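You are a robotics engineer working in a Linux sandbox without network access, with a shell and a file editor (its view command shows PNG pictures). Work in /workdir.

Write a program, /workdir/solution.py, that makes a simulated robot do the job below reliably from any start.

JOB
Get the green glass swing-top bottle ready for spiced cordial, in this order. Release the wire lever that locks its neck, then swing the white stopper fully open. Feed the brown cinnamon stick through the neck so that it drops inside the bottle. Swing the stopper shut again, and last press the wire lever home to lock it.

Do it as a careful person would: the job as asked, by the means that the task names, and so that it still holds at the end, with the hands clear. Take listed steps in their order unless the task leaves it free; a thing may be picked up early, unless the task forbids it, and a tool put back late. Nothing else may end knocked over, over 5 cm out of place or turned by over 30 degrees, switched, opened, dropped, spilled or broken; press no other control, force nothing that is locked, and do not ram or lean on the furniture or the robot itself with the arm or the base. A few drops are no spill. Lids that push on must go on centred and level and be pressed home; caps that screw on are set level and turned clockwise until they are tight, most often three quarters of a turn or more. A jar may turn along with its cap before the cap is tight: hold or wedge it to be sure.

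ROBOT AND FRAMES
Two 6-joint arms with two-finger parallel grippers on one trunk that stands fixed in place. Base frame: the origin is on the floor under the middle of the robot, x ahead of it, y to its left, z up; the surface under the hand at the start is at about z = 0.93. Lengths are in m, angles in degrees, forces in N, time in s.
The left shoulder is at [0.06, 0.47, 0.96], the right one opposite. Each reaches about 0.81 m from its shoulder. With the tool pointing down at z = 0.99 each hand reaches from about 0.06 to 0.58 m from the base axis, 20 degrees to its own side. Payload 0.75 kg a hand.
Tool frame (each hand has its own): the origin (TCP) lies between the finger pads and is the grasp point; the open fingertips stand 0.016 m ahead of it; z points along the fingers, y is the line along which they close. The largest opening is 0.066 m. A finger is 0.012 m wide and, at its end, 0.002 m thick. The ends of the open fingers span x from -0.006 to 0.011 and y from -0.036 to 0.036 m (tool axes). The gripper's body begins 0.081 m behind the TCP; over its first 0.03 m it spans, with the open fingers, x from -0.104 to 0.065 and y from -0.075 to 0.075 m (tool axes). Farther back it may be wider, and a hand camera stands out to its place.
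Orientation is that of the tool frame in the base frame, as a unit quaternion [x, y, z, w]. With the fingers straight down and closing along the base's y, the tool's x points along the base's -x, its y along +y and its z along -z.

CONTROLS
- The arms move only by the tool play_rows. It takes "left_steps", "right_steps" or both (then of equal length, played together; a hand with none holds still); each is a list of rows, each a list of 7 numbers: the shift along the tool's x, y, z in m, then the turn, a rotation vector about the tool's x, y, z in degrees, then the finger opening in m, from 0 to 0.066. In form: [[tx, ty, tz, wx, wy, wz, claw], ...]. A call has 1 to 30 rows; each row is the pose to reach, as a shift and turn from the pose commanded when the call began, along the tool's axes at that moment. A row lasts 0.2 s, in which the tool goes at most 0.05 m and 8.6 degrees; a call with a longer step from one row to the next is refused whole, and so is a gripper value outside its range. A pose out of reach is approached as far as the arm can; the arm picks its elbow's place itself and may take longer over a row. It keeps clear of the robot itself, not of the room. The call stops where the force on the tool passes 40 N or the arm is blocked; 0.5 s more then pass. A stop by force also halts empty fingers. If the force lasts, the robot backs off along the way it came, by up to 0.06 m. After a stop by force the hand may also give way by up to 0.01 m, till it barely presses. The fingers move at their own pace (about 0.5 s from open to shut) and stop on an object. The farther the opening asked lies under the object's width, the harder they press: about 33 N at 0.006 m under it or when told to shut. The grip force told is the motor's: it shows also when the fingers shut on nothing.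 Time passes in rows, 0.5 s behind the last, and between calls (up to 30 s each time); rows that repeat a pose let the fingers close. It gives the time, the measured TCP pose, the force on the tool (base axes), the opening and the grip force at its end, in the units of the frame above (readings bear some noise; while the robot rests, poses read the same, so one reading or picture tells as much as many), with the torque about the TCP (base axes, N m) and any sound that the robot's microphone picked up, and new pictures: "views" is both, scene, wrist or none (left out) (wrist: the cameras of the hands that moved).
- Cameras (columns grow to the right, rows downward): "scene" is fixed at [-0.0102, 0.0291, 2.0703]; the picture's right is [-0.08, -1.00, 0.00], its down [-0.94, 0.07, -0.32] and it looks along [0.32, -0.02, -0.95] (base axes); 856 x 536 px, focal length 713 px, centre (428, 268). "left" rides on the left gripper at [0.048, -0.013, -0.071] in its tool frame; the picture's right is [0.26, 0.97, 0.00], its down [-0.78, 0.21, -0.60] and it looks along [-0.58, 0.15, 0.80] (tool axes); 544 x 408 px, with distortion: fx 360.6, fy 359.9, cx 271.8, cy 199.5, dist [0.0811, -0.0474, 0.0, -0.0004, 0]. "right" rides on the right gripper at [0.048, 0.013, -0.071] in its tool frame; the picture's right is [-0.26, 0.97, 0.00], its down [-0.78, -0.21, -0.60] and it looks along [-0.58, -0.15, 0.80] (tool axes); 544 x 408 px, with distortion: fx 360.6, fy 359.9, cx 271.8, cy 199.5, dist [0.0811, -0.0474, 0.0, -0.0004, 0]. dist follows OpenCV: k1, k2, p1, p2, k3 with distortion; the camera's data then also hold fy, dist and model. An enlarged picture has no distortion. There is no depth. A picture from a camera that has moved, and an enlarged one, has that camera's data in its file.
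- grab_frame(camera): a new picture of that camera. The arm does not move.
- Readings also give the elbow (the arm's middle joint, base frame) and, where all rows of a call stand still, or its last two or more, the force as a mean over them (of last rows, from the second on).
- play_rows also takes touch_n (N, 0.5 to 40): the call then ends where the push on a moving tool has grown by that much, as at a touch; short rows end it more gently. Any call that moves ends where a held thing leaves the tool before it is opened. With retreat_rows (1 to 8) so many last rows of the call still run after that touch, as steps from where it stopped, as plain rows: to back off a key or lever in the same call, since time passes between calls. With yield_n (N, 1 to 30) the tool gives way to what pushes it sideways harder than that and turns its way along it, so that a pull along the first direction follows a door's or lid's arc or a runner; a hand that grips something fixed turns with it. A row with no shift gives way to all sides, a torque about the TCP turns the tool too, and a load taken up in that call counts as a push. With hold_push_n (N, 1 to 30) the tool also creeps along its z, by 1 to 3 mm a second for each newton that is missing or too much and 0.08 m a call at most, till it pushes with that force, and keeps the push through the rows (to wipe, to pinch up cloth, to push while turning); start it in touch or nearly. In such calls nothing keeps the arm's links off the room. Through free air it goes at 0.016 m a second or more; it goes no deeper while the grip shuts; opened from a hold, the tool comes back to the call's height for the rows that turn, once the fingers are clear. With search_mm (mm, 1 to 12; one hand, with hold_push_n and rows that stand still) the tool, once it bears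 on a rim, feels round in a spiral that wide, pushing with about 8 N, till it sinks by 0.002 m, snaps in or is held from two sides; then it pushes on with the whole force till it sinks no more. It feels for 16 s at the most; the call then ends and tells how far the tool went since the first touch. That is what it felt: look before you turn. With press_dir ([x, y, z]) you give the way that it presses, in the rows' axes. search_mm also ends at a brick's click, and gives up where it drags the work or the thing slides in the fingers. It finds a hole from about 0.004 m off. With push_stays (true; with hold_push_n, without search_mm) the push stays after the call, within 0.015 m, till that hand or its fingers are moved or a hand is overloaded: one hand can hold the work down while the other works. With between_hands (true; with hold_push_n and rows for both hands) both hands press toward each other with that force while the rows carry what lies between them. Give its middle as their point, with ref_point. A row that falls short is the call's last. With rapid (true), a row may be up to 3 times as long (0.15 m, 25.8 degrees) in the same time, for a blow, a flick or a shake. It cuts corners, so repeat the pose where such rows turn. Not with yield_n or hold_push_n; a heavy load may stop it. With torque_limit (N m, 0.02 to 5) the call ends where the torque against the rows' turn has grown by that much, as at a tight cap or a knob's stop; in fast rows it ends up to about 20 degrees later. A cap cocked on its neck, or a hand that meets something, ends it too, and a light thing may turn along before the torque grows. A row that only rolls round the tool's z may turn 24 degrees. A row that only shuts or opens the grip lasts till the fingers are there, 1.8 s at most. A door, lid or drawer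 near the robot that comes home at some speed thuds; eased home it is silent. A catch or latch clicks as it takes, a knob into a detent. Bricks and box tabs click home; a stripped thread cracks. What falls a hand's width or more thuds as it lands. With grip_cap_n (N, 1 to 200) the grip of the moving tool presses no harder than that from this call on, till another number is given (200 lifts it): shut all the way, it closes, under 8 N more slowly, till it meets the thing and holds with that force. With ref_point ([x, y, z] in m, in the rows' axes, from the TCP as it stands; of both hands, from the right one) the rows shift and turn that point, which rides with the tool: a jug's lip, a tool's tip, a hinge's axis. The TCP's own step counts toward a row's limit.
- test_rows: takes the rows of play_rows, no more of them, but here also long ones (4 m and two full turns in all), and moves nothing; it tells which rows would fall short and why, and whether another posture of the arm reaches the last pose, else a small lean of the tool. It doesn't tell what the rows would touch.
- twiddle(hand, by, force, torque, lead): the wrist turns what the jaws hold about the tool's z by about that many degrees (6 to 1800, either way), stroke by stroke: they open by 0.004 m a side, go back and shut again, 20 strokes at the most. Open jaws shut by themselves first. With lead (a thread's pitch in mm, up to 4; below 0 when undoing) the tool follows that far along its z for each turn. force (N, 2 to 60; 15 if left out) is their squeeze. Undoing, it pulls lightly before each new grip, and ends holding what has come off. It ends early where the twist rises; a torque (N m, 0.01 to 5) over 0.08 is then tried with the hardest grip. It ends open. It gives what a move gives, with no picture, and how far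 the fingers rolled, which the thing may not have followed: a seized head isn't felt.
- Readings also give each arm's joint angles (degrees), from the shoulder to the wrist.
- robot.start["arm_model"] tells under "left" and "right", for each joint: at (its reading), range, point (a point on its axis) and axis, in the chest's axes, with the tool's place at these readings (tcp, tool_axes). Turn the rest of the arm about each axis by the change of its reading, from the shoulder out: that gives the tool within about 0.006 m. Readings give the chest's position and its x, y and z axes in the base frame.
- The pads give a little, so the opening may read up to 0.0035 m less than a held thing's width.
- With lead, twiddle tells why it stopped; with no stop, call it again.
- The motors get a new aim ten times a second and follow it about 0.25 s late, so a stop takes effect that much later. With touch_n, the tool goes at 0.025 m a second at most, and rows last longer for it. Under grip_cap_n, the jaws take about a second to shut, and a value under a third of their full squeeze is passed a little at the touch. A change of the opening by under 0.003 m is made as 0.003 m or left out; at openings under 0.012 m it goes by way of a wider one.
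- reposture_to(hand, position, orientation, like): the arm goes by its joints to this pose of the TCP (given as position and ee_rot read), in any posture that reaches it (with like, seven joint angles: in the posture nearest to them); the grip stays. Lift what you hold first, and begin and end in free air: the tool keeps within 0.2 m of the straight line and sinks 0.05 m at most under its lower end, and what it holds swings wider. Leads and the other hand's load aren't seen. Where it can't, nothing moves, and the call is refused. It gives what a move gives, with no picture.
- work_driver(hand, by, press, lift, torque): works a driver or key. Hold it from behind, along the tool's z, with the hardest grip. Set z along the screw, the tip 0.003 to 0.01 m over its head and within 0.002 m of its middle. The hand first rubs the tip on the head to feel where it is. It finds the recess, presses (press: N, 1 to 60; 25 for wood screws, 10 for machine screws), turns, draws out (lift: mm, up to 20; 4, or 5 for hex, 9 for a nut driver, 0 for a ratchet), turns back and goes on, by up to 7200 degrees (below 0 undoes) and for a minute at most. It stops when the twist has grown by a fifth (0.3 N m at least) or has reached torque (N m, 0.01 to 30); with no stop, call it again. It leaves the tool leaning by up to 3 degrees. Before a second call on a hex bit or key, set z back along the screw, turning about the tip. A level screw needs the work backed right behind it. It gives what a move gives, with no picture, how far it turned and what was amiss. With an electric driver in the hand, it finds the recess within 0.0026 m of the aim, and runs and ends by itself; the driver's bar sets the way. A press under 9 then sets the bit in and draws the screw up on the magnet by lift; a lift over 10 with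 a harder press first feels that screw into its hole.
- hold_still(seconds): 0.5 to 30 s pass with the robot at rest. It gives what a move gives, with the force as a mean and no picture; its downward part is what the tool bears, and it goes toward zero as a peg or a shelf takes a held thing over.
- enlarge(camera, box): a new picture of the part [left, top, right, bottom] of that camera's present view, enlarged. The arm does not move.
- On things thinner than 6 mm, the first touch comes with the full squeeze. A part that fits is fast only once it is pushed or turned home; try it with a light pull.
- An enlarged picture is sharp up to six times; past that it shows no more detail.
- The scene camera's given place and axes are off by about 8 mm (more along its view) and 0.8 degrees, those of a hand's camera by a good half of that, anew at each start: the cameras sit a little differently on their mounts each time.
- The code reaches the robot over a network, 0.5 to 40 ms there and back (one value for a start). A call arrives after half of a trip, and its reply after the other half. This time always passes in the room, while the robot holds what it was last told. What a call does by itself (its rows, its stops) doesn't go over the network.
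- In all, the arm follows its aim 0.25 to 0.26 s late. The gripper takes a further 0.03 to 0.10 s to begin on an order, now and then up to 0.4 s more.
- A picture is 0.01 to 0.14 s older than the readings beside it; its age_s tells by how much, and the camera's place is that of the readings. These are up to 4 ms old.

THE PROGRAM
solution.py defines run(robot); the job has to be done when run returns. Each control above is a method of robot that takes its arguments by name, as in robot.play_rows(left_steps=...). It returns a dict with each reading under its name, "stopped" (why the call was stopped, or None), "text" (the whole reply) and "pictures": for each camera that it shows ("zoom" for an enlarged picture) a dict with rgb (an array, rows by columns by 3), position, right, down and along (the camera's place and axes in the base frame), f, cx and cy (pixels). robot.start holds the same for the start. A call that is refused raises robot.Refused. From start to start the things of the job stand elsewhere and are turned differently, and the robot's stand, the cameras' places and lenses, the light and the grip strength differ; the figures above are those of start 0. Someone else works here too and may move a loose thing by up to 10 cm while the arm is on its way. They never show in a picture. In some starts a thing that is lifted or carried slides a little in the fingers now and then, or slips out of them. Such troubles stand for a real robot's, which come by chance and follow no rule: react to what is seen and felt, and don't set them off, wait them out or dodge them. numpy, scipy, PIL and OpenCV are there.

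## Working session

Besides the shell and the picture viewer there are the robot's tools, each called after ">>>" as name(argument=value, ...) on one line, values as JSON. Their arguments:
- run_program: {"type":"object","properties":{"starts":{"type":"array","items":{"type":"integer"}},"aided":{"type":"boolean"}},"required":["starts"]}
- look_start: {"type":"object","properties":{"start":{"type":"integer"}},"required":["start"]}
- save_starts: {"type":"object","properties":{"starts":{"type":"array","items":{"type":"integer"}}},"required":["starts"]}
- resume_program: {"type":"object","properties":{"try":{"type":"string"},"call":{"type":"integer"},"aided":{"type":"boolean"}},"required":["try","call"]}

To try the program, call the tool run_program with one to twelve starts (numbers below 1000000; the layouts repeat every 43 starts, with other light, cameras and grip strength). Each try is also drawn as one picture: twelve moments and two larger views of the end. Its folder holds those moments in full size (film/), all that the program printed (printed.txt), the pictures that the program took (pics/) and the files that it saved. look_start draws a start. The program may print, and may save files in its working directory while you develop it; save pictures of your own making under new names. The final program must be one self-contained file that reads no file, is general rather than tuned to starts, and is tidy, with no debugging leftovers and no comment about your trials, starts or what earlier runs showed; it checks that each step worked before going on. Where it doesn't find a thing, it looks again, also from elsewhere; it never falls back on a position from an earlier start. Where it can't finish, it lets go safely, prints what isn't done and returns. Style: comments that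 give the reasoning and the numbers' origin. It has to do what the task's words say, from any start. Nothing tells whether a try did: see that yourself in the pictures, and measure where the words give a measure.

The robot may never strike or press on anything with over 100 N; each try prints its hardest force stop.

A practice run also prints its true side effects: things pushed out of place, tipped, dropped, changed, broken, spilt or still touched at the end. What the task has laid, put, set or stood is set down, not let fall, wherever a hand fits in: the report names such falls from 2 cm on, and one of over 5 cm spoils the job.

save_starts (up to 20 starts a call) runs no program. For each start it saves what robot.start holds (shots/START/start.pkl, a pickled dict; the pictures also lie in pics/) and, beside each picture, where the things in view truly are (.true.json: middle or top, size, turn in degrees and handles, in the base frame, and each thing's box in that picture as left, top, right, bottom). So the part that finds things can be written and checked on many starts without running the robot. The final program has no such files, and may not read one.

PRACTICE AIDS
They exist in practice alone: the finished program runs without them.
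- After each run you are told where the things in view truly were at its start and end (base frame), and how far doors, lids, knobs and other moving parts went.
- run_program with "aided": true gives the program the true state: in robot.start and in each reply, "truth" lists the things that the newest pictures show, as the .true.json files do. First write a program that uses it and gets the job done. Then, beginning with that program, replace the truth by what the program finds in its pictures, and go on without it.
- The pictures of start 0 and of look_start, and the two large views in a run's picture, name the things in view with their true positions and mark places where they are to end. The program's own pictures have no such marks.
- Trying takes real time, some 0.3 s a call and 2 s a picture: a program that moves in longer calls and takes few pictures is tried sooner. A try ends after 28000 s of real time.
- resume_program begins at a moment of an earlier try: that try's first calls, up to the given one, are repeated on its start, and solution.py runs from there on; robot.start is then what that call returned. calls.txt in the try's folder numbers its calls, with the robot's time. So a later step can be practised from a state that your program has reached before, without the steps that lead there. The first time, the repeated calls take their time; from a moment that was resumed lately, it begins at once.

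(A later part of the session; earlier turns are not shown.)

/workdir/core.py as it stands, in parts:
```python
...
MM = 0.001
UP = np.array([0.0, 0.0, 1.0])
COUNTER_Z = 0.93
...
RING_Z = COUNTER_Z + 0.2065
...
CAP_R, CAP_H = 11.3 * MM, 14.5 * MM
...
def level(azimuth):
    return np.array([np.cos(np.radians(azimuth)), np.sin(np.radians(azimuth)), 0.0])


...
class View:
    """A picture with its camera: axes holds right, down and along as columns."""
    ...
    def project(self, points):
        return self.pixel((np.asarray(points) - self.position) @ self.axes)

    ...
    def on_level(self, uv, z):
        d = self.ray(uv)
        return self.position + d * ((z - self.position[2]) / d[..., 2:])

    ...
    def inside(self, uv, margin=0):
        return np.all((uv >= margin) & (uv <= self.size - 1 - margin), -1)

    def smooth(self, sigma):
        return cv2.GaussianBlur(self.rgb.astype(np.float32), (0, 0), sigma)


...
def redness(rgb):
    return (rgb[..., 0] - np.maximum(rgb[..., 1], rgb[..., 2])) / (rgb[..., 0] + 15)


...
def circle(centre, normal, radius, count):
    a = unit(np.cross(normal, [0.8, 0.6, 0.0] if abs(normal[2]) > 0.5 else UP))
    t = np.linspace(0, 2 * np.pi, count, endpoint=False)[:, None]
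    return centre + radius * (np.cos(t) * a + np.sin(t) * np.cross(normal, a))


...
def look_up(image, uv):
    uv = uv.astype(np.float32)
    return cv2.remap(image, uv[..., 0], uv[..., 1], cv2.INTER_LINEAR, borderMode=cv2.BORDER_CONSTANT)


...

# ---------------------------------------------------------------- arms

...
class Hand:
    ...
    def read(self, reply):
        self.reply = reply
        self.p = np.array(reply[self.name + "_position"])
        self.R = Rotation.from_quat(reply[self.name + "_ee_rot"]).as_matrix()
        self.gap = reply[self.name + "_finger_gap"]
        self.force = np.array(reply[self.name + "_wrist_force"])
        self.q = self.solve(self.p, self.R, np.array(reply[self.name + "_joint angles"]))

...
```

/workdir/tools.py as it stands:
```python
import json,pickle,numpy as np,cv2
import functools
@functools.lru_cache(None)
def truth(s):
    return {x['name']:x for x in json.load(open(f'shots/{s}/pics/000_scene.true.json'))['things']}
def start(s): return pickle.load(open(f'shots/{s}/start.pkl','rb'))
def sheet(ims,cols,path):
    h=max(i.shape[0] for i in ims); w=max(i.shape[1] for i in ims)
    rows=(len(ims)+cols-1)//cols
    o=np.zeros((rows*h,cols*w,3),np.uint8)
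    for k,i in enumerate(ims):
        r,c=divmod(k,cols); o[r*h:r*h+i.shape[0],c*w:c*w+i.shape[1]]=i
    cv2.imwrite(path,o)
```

View /workdir/tmp/a.png

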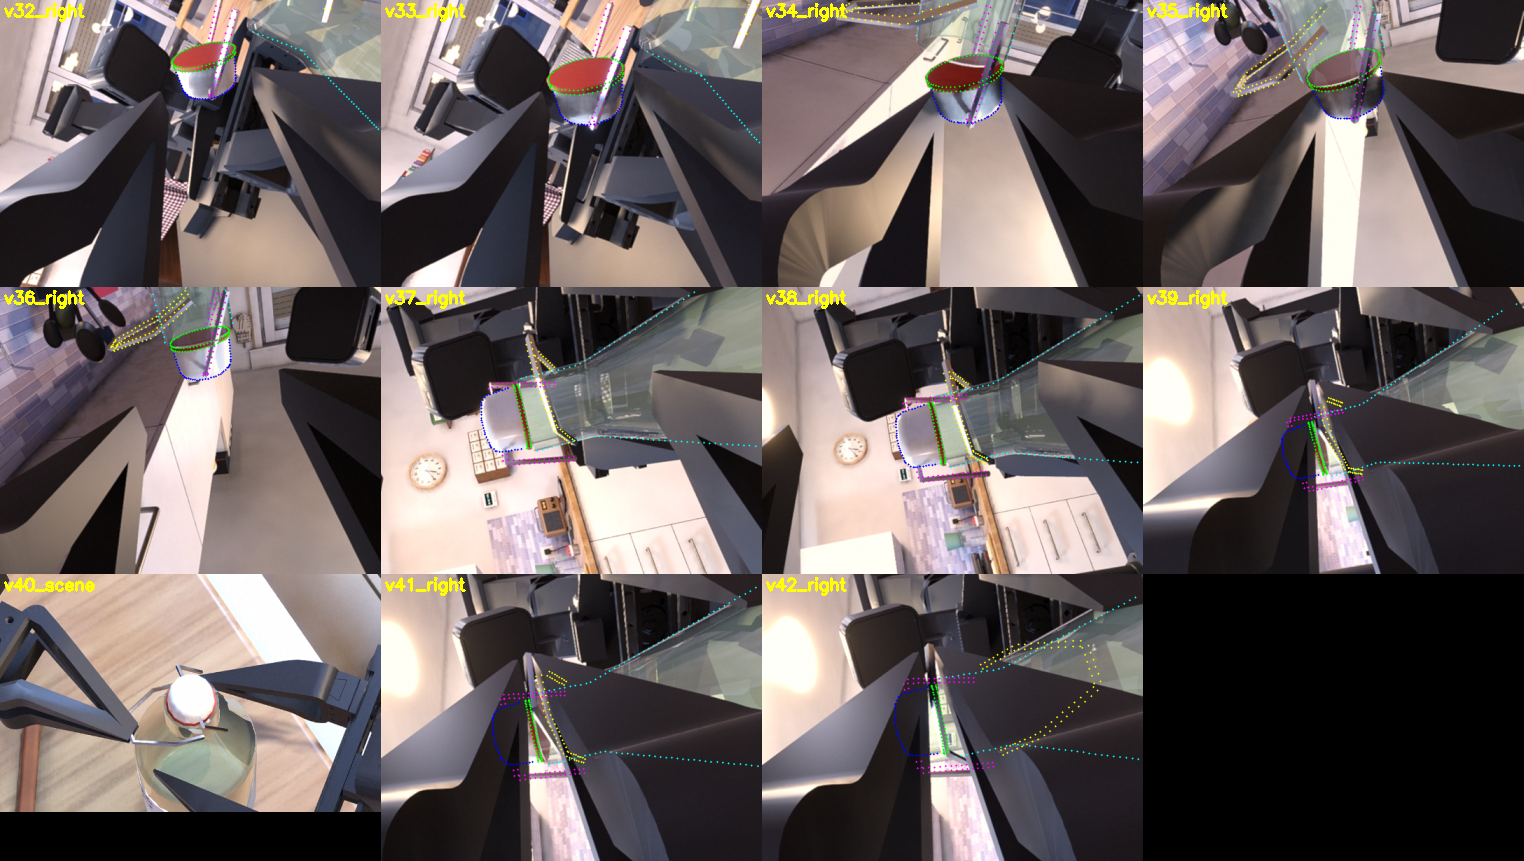

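```bash
cd /workdir
python3 - <<'E'
from dbg import *
ims=[]
for s in range(0,60,2):
    v=View(start(s)['pictures']['scene']);T=truth(s)
    for n,z in (('apple bottle',1.14),('cinnamon stick',0.934)):
        u=np.round(v.project(np.array([*T[n]['centre'][:2],z]))).astype(int)
        im=cv2.copyMakeBorder(v.rgb[:,:,::-1],50,50,50,50,0)[u[1]:u[1]+100,u[0]:u[0]+100]
        ims.append(cv2.resize(im,None,fx=1.5,fy=1.5,interpolation=cv2.INTER_CUBIC))
sheet(ims,10,'tmp/a.png')
E
```

```text
(no output)
```

View /workdir/tmp/a.png

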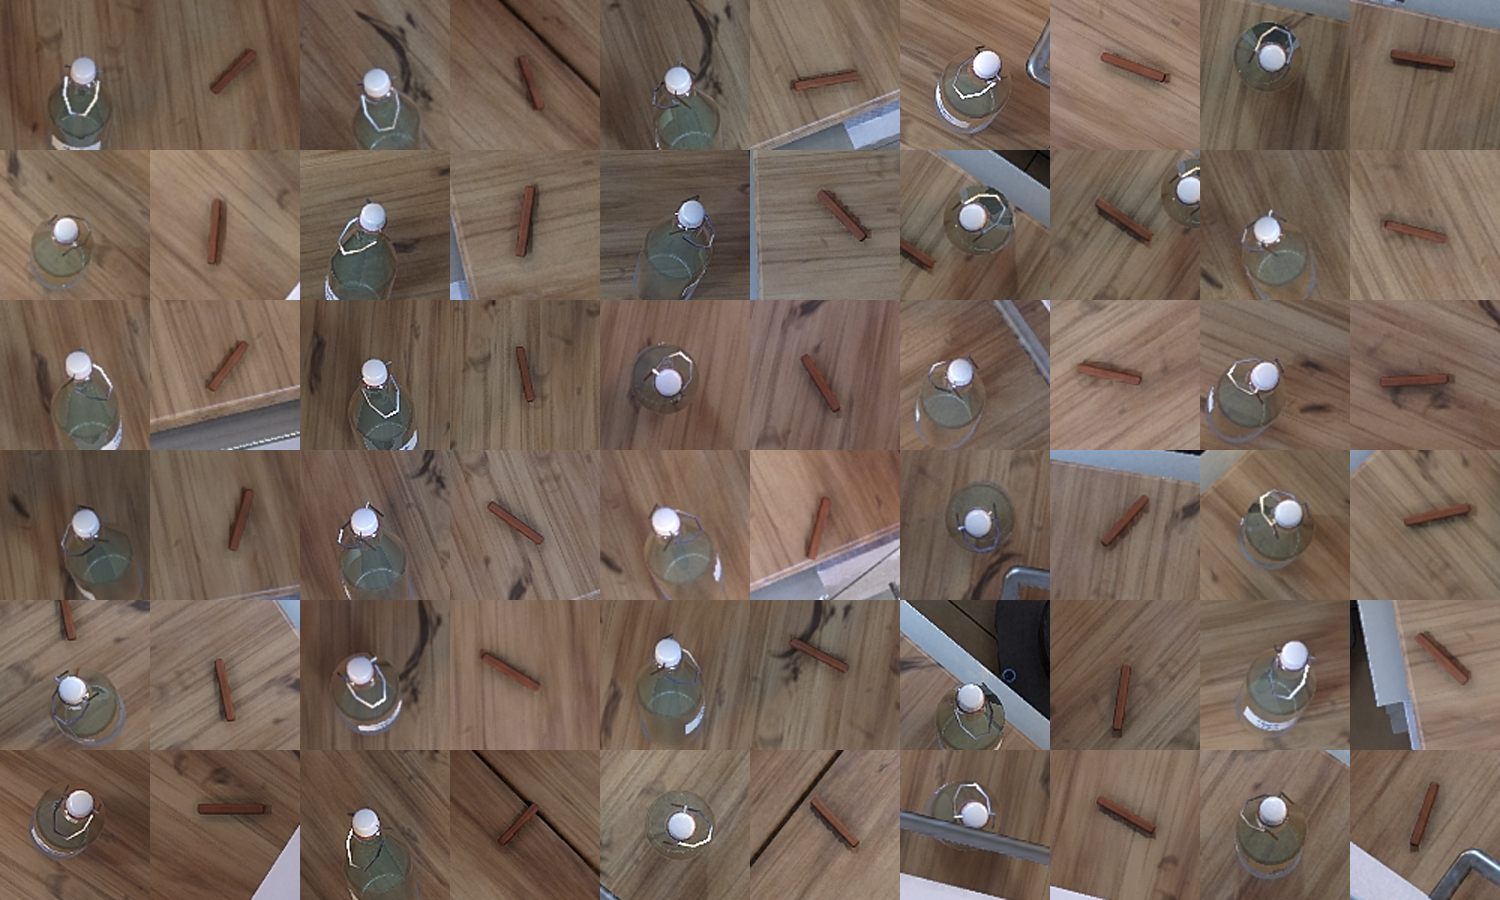

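```bash
cd /workdir; python3 - <<'E'
s=open('core.py').read()
new='''# ---------------------------------------------------------------- searching the counter

STICK_SIZE = np.array([70.0, 10.0, 8.0]) * MM
PLAN_STEP = 1.5 * MM
PLAN = np.stack(np.meshgrid(np.arange(0.15, 0.82, PLAN_STEP), np.arange(-0.62, 0.5, PLAN_STEP), indexing="ij"), -1)


def plan_view(view, z):
    """The picture laid flat on the level z, and where that level is in the picture at all."""
    points = np.dstack([PLAN, np.full(PLAN.shape[:2], z)])
    uv = view.project(points)
    seen = view.inside(uv) & ((points - view.position) @ view.axes[:, 2] > 0.03)
    return look_up(view.smooth(0.7), uv), seen


def peaks(score, count, apart):
    score, found = score.copy(), []
    for _ in range(count):
        k = np.unravel_index(score.argmax(), score.shape)
        found.append((float(score[k]), k))
        score[np.linalg.norm(PLAN - PLAN[k], axis=-1) < apart] = -np.inf
    return found


def patch_mean(image, mask):
    return cv2.filter2D(image, -1, (mask / mask.sum()).astype(np.float32), borderType=cv2.BORDER_REPLICATE)


OFFSETS = (np.stack(np.indices((65, 65)), -1) - 32) * PLAN_STEP


def cap_candidates(view):
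    """Places where a white spot of the cap's size is lighter than what lies around it."""
    rgb, seen = plan_view(view, RING_Z + 0.7 * CAP_H)
    white = np.log(rgb.min(2) + 20)
    radius, angle = np.linalg.norm(OFFSETS, axis=-1), np.arctan2(OFFSETS[..., 1], OFFSETS[..., 0])
    sectors = [np.cos(angle - a) > 0.75 for a in np.arange(6) * np.pi / 3]
    inner = np.min([patch_mean(white, s & (radius < 9 * MM)) for s in sectors], 0)
    outer = np.sort([patch_mean(white, s & (radius > 15 * MM) & (radius < 21 * MM)) for s in sectors], 0)
    score = np.where(seen, inner - outer[3:5].mean(0), -np.inf)
    return [(s, np.r_[PLAN[k], RING_Z]) for s, k in peaks(score, 6, 0.03) if s > 0.05]


def stick_candidates(view):
    """Places and headings where a bar of the stick's size is redder than both its sides and both its ends."""
    rgb, seen = plan_view(view, COUNTER_Z + 0.6 * STICK_SIZE[2])
    red = redness(rgb)
    headings, scores = np.arange(0, 180, 7.5), []
    for azimuth in headings:
        u, v = OFFSETS @ level(azimuth)[:2] / MM, OFFSETS @ level(azimuth + 90)[:2] / MM
        bar = np.minimum(*(patch_mean(red, (abs(v) < 3.5) & (abs(u - mid) < 15)) for mid in (-16, 16)))
        sides = np.maximum(*(patch_mean(red, (abs(v - mid) < 2.5) & (abs(u) < 33)) for mid in (-12, 12)))
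        ends = np.maximum(*(patch_mean(red, (abs(v) < 4) & (abs(u - mid) < 3)) for mid in (-44, 44)))
        scores.append(bar - np.maximum(sides, (sides + ends) / 2))
    score, best = np.where(seen, np.max(scores, 0), -np.inf), np.argmax(scores, 0)
    return [(s, np.r_[PLAN[k], COUNTER_Z + STICK_SIZE[2] / 2], headings[best[k]]) for s, k in peaks(score, 4, 0.04) if s > 0.03]


'''
a=s.index('# ---------------------------------------------------------------- arms')
s=s[:a]+new+s[a:]
open('core.py','w').write(s)
E
cat > t2.py <<'E'
from dbg import *
import time
for s in range(60):
    v=View(start(s)['pictures']['scene']);T=truth(s);t0=time.time()
    b=np.array(T['apple bottle']['centre']);k=np.array(T['cinnamon stick']['centre'])
    C=cap_candidates(v);t1=time.time();K=stick_candidates(v)
    print(s,' '.join(f"{c[0]:.2f}{'*' if np.hypot(*(c[1]-b)[:2])<0.04 else ''}" for c in C[:4]),'|',' '.join(f"{c[0]:.2f}{'*' if np.hypot(*(c[1]-k)[:2])<0.05 else ''}" for c in K[:3]),((K[0][1]-k)*1000)[:2].round(),round((K[0][2]-T['cinnamon stick']['yaw'])%180-90), f'{t1-t0:.1f} {time.time()-t1:.1f}' if s==0 else '')
E
python3 t2.py
```

```text
0 1.32 0.94 0.59 0.55* | 0.37 0.32 0.26 [333. 655.] 80 0.3 2.0
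1 1.14 0.75 0.73* 0.72 | 0.15* 0.12 0.11 [-21.  29.] -4 
2 1.04 0.90 0.68 0.65 | 0.25 0.19 0.17 [281. 654.] 55 
3 1.09 0.84 0.64 0.61* | 0.17* 0.12 0.10 [  8. -17.] 2 
4 1.23 0.92 0.77* 0.63 | 0.41 0.35 0.26 [490. 635.] 41 
5 0.85 0.76 0.67* 0.67 | 0.17* 0.10 0.10 [ -6. -12.] 2 
6 0.80 0.71* 0.61 0.44 | 0.18* 0.10 0.08 [ 4. 13.] -2 
7 0.72* 0.58 0.50 0.45 | 0.32 0.17 0.17 [ 95. 616.] 41 
8 1.05 0.78 0.77 0.69* | 0.17* 0.13 0.11 [-16.  -6.] -3 
9 0.94 0.81* 0.73 0.55 | 0.32 0.20 0.15 [301. 754.] -32 
10 0.98 0.94 0.64 0.63* | 0.16* 0.13 0.09 [ -2. -13.] 2 
11 0.81* 0.71 0.58 0.47 | 0.22 0.15 0.14 [327. 659.] -6 
12 1.19 0.81 0.65 0.64 | 0.58 0.28 0.22 [389. 655.] 30 
13 1.14 0.98 0.96 0.96 | 0.39 0.24 0.18 [250. 670.] -22 
14 0.69 0.65* 0.51 0.39 | 0.20 0.18* 0.15 [323. 530.] -48 
15 0.72 0.72* 0.62 0.55 | 0.18* 0.13 0.09 [ 7. -5.] 4 
16 0.96 0.79 0.70* 0.59 | 0.17* 0.09 0.07 [-4. -3.] 0 
17 0.63 0.56 0.56* 0.56 | 0.22 0.19 0.17* [330. 603.] 24 
18 0.78 0.78 0.72* 0.71 | 0.17* 0.16 0.16 [-2. 12.] 2 
19 1.06 0.87 0.68* 0.58 | 0.18* 0.10 0.08 [ 7. -3.] -4 
20 1.29 0.93 0.71* 0.62 | 0.39 0.31 0.30 [437. 542.] 58 
21 1.27 0.94 0.83 0.77* | 0.37 0.22 0.22 [368. 715.] 1 
22 1.40 0.90 0.75* 0.73 | 0.40 0.35 0.31 [309. 512.] 19 
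23 1.08 0.82 0.72 0.70 | 0.17* 0.12 0.09 [6. 8.] -4 
24 0.89 0.80 0.74 0.73 | 0.17 0.17 0.16 [213. 467.] 16 
25 0.91 0.83 0.81 0.77* | 0.45 0.22 0.20 [310. 521.] -62 
26 0.69* 0.64 0.50 0.38 | 0.17 0.16* 0.15 [249. 359.] -52 
27 0.97 0.84* 0.61 0.56 | 0.24 0.18 0.16 [334. 396.] 38 
28 0.73 0.68 0.63* 0.62 | 0.17* 0.14 0.11 [-7. -8.] -4 
29 1.12 0.80 0.77* 0.57 | 0.29 0.21 0.18 [378. 639.] 80 
30 1.15 0.91 0.83* 0.73 | 0.30 0.18 0.17* [367. 661.] 80 
31 1.16 0.93 0.85 0.69 | 0.33 0.26 0.18 [190. 556.] 44 
32 1.16 0.90 0.81 0.74* | 0.36 0.33 0.26 [377. 452.] -78 
33 1.40 0.96 0.84* 0.73 | 0.41 0.34 0.28 [378. 634.] 12 
34 1.08 1.04 0.87 0.75 | 0.30 0.29 0.18 [479. 588.] 62 
35 0.71* 0.61 0.52 0.37 | 0.20* 0.10 0.09 [16.  9.] 0 
36 1.14 0.68 0.64* 0.61 | 0.19* 0.13 0.11 [-5. -1.] 3 
37 1.09 0.92 0.85 0.79* | 0.18 0.15* 0.15 [ 88. 684.] 22 
38 1.24 0.64 0.61* 0.58 | 0.18* 0.16 0.15 [ 1. 17.] 1 
39 0.79 0.76 0.73 0.72 | 0.26 0.22 0.17* [425. 204.] -8 
40 0.64* 0.58 0.54 0.54 | 0.19* 0.11 0.11 [11. 13.] -2 
41 1.23 0.76* 0.63 0.52 | 0.17 0.16 0.15 [207. 499.] -67 
42 1.04 0.79 0.65* 0.64 | 0.25 0.17* 0.14 [ 293. -329.] 26 
43 0.72* 0.70 0.69 0.61 | 0.16* 0.12 0.11 [ 6. 20.] -2 
44 1.15 1.08 0.91 0.72* | 0.35 0.23 0.19 [192. 508.] -12 
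45 1.23 0.90 0.74* 0.62 | 0.35 0.28 0.24 [245. 729.] 62 
46 0.85 0.75 0.68 0.65 | 0.17* 0.12 0.10 [18. 13.] 2 
47 1.36 0.89 0.70* 0.68 | 0.56 0.34 0.27 [412. 649.] 26 
48 0.70* 0.68 0.49 0.45 | 0.23 0.21 0.19 [395. 579.] -58 
49 0.75* 0.58 0.57 0.56 | 0.19 0.19 0.18 [283. 584.] 74 
50 1.31 0.73* 0.69 0.68 | 0.14* 0.14 0.11 [-5. 17.] 4 
51 0.66* 0.61 0.57 0.46 | 0.23 0.22 0.16* [-65. 591.] -3 
52 1.08 0.96 0.81* 0.78 | 0.16 0.15 0.13* [265. 701.] -25 
53 0.74 0.69 0.60 0.56* | 0.19* 0.11 0.09 [-4. -3.] 2 
54 0.70 0.60* 0.57 0.50 | 0.15* 0.13 0.13 [-7. 10.] 2 
55 0.70* 0.46 0.45 0.44 | 0.20 0.17 0.16* [361. 598.] 38 
56 0.79 0.62* 0.52 0.50 | 0.18* 0.13 0.10 [-11.  -4.] 0 
57 0.82* 0.79 0.79 0.63 | 0.33 0.23 0.21 [366. 581.] -62 
58 0.68 0.65* 0.62 0.53 | 0.19* 0.06 0.06 [-8. -8.] -3 
59 1.36 0.83 0.71 0.62* | 0.34 0.19 0.18 [-154.  490.] -30 
```

```bash
cd /workdir; python3 - <<'E'
from dbg import *
ims=[]
for s in (12,13,31,39,42,51,59,56):
    v=View(start(s)['pictures']['scene'])
    im=plan_view(v,0.935)[0][:,:,::-1].astype(np.uint8).copy()
    for c in stick_candidates(v)[:3]: cv2.circle(im,(int((c[1][1]+0.62)/PLAN_STEP),int((c[1][0]-0.15)/PLAN_STEP)),26,(0,255,255),1)
    for c in cap_candidates(v)[:4]:
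        p=v.on_level(v.project(c[1]+UP*0.01),0.935);cv2.circle(im,(int((p[1]+0.62)/PLAN_STEP),int((p[0]-0.15)/PLAN_STEP)),16,(0,255,0),1)
    ims.append(im[::-1,::-1])
sheet(ims,2,'tmp/a.png')
E
```

```text
(no output)
```

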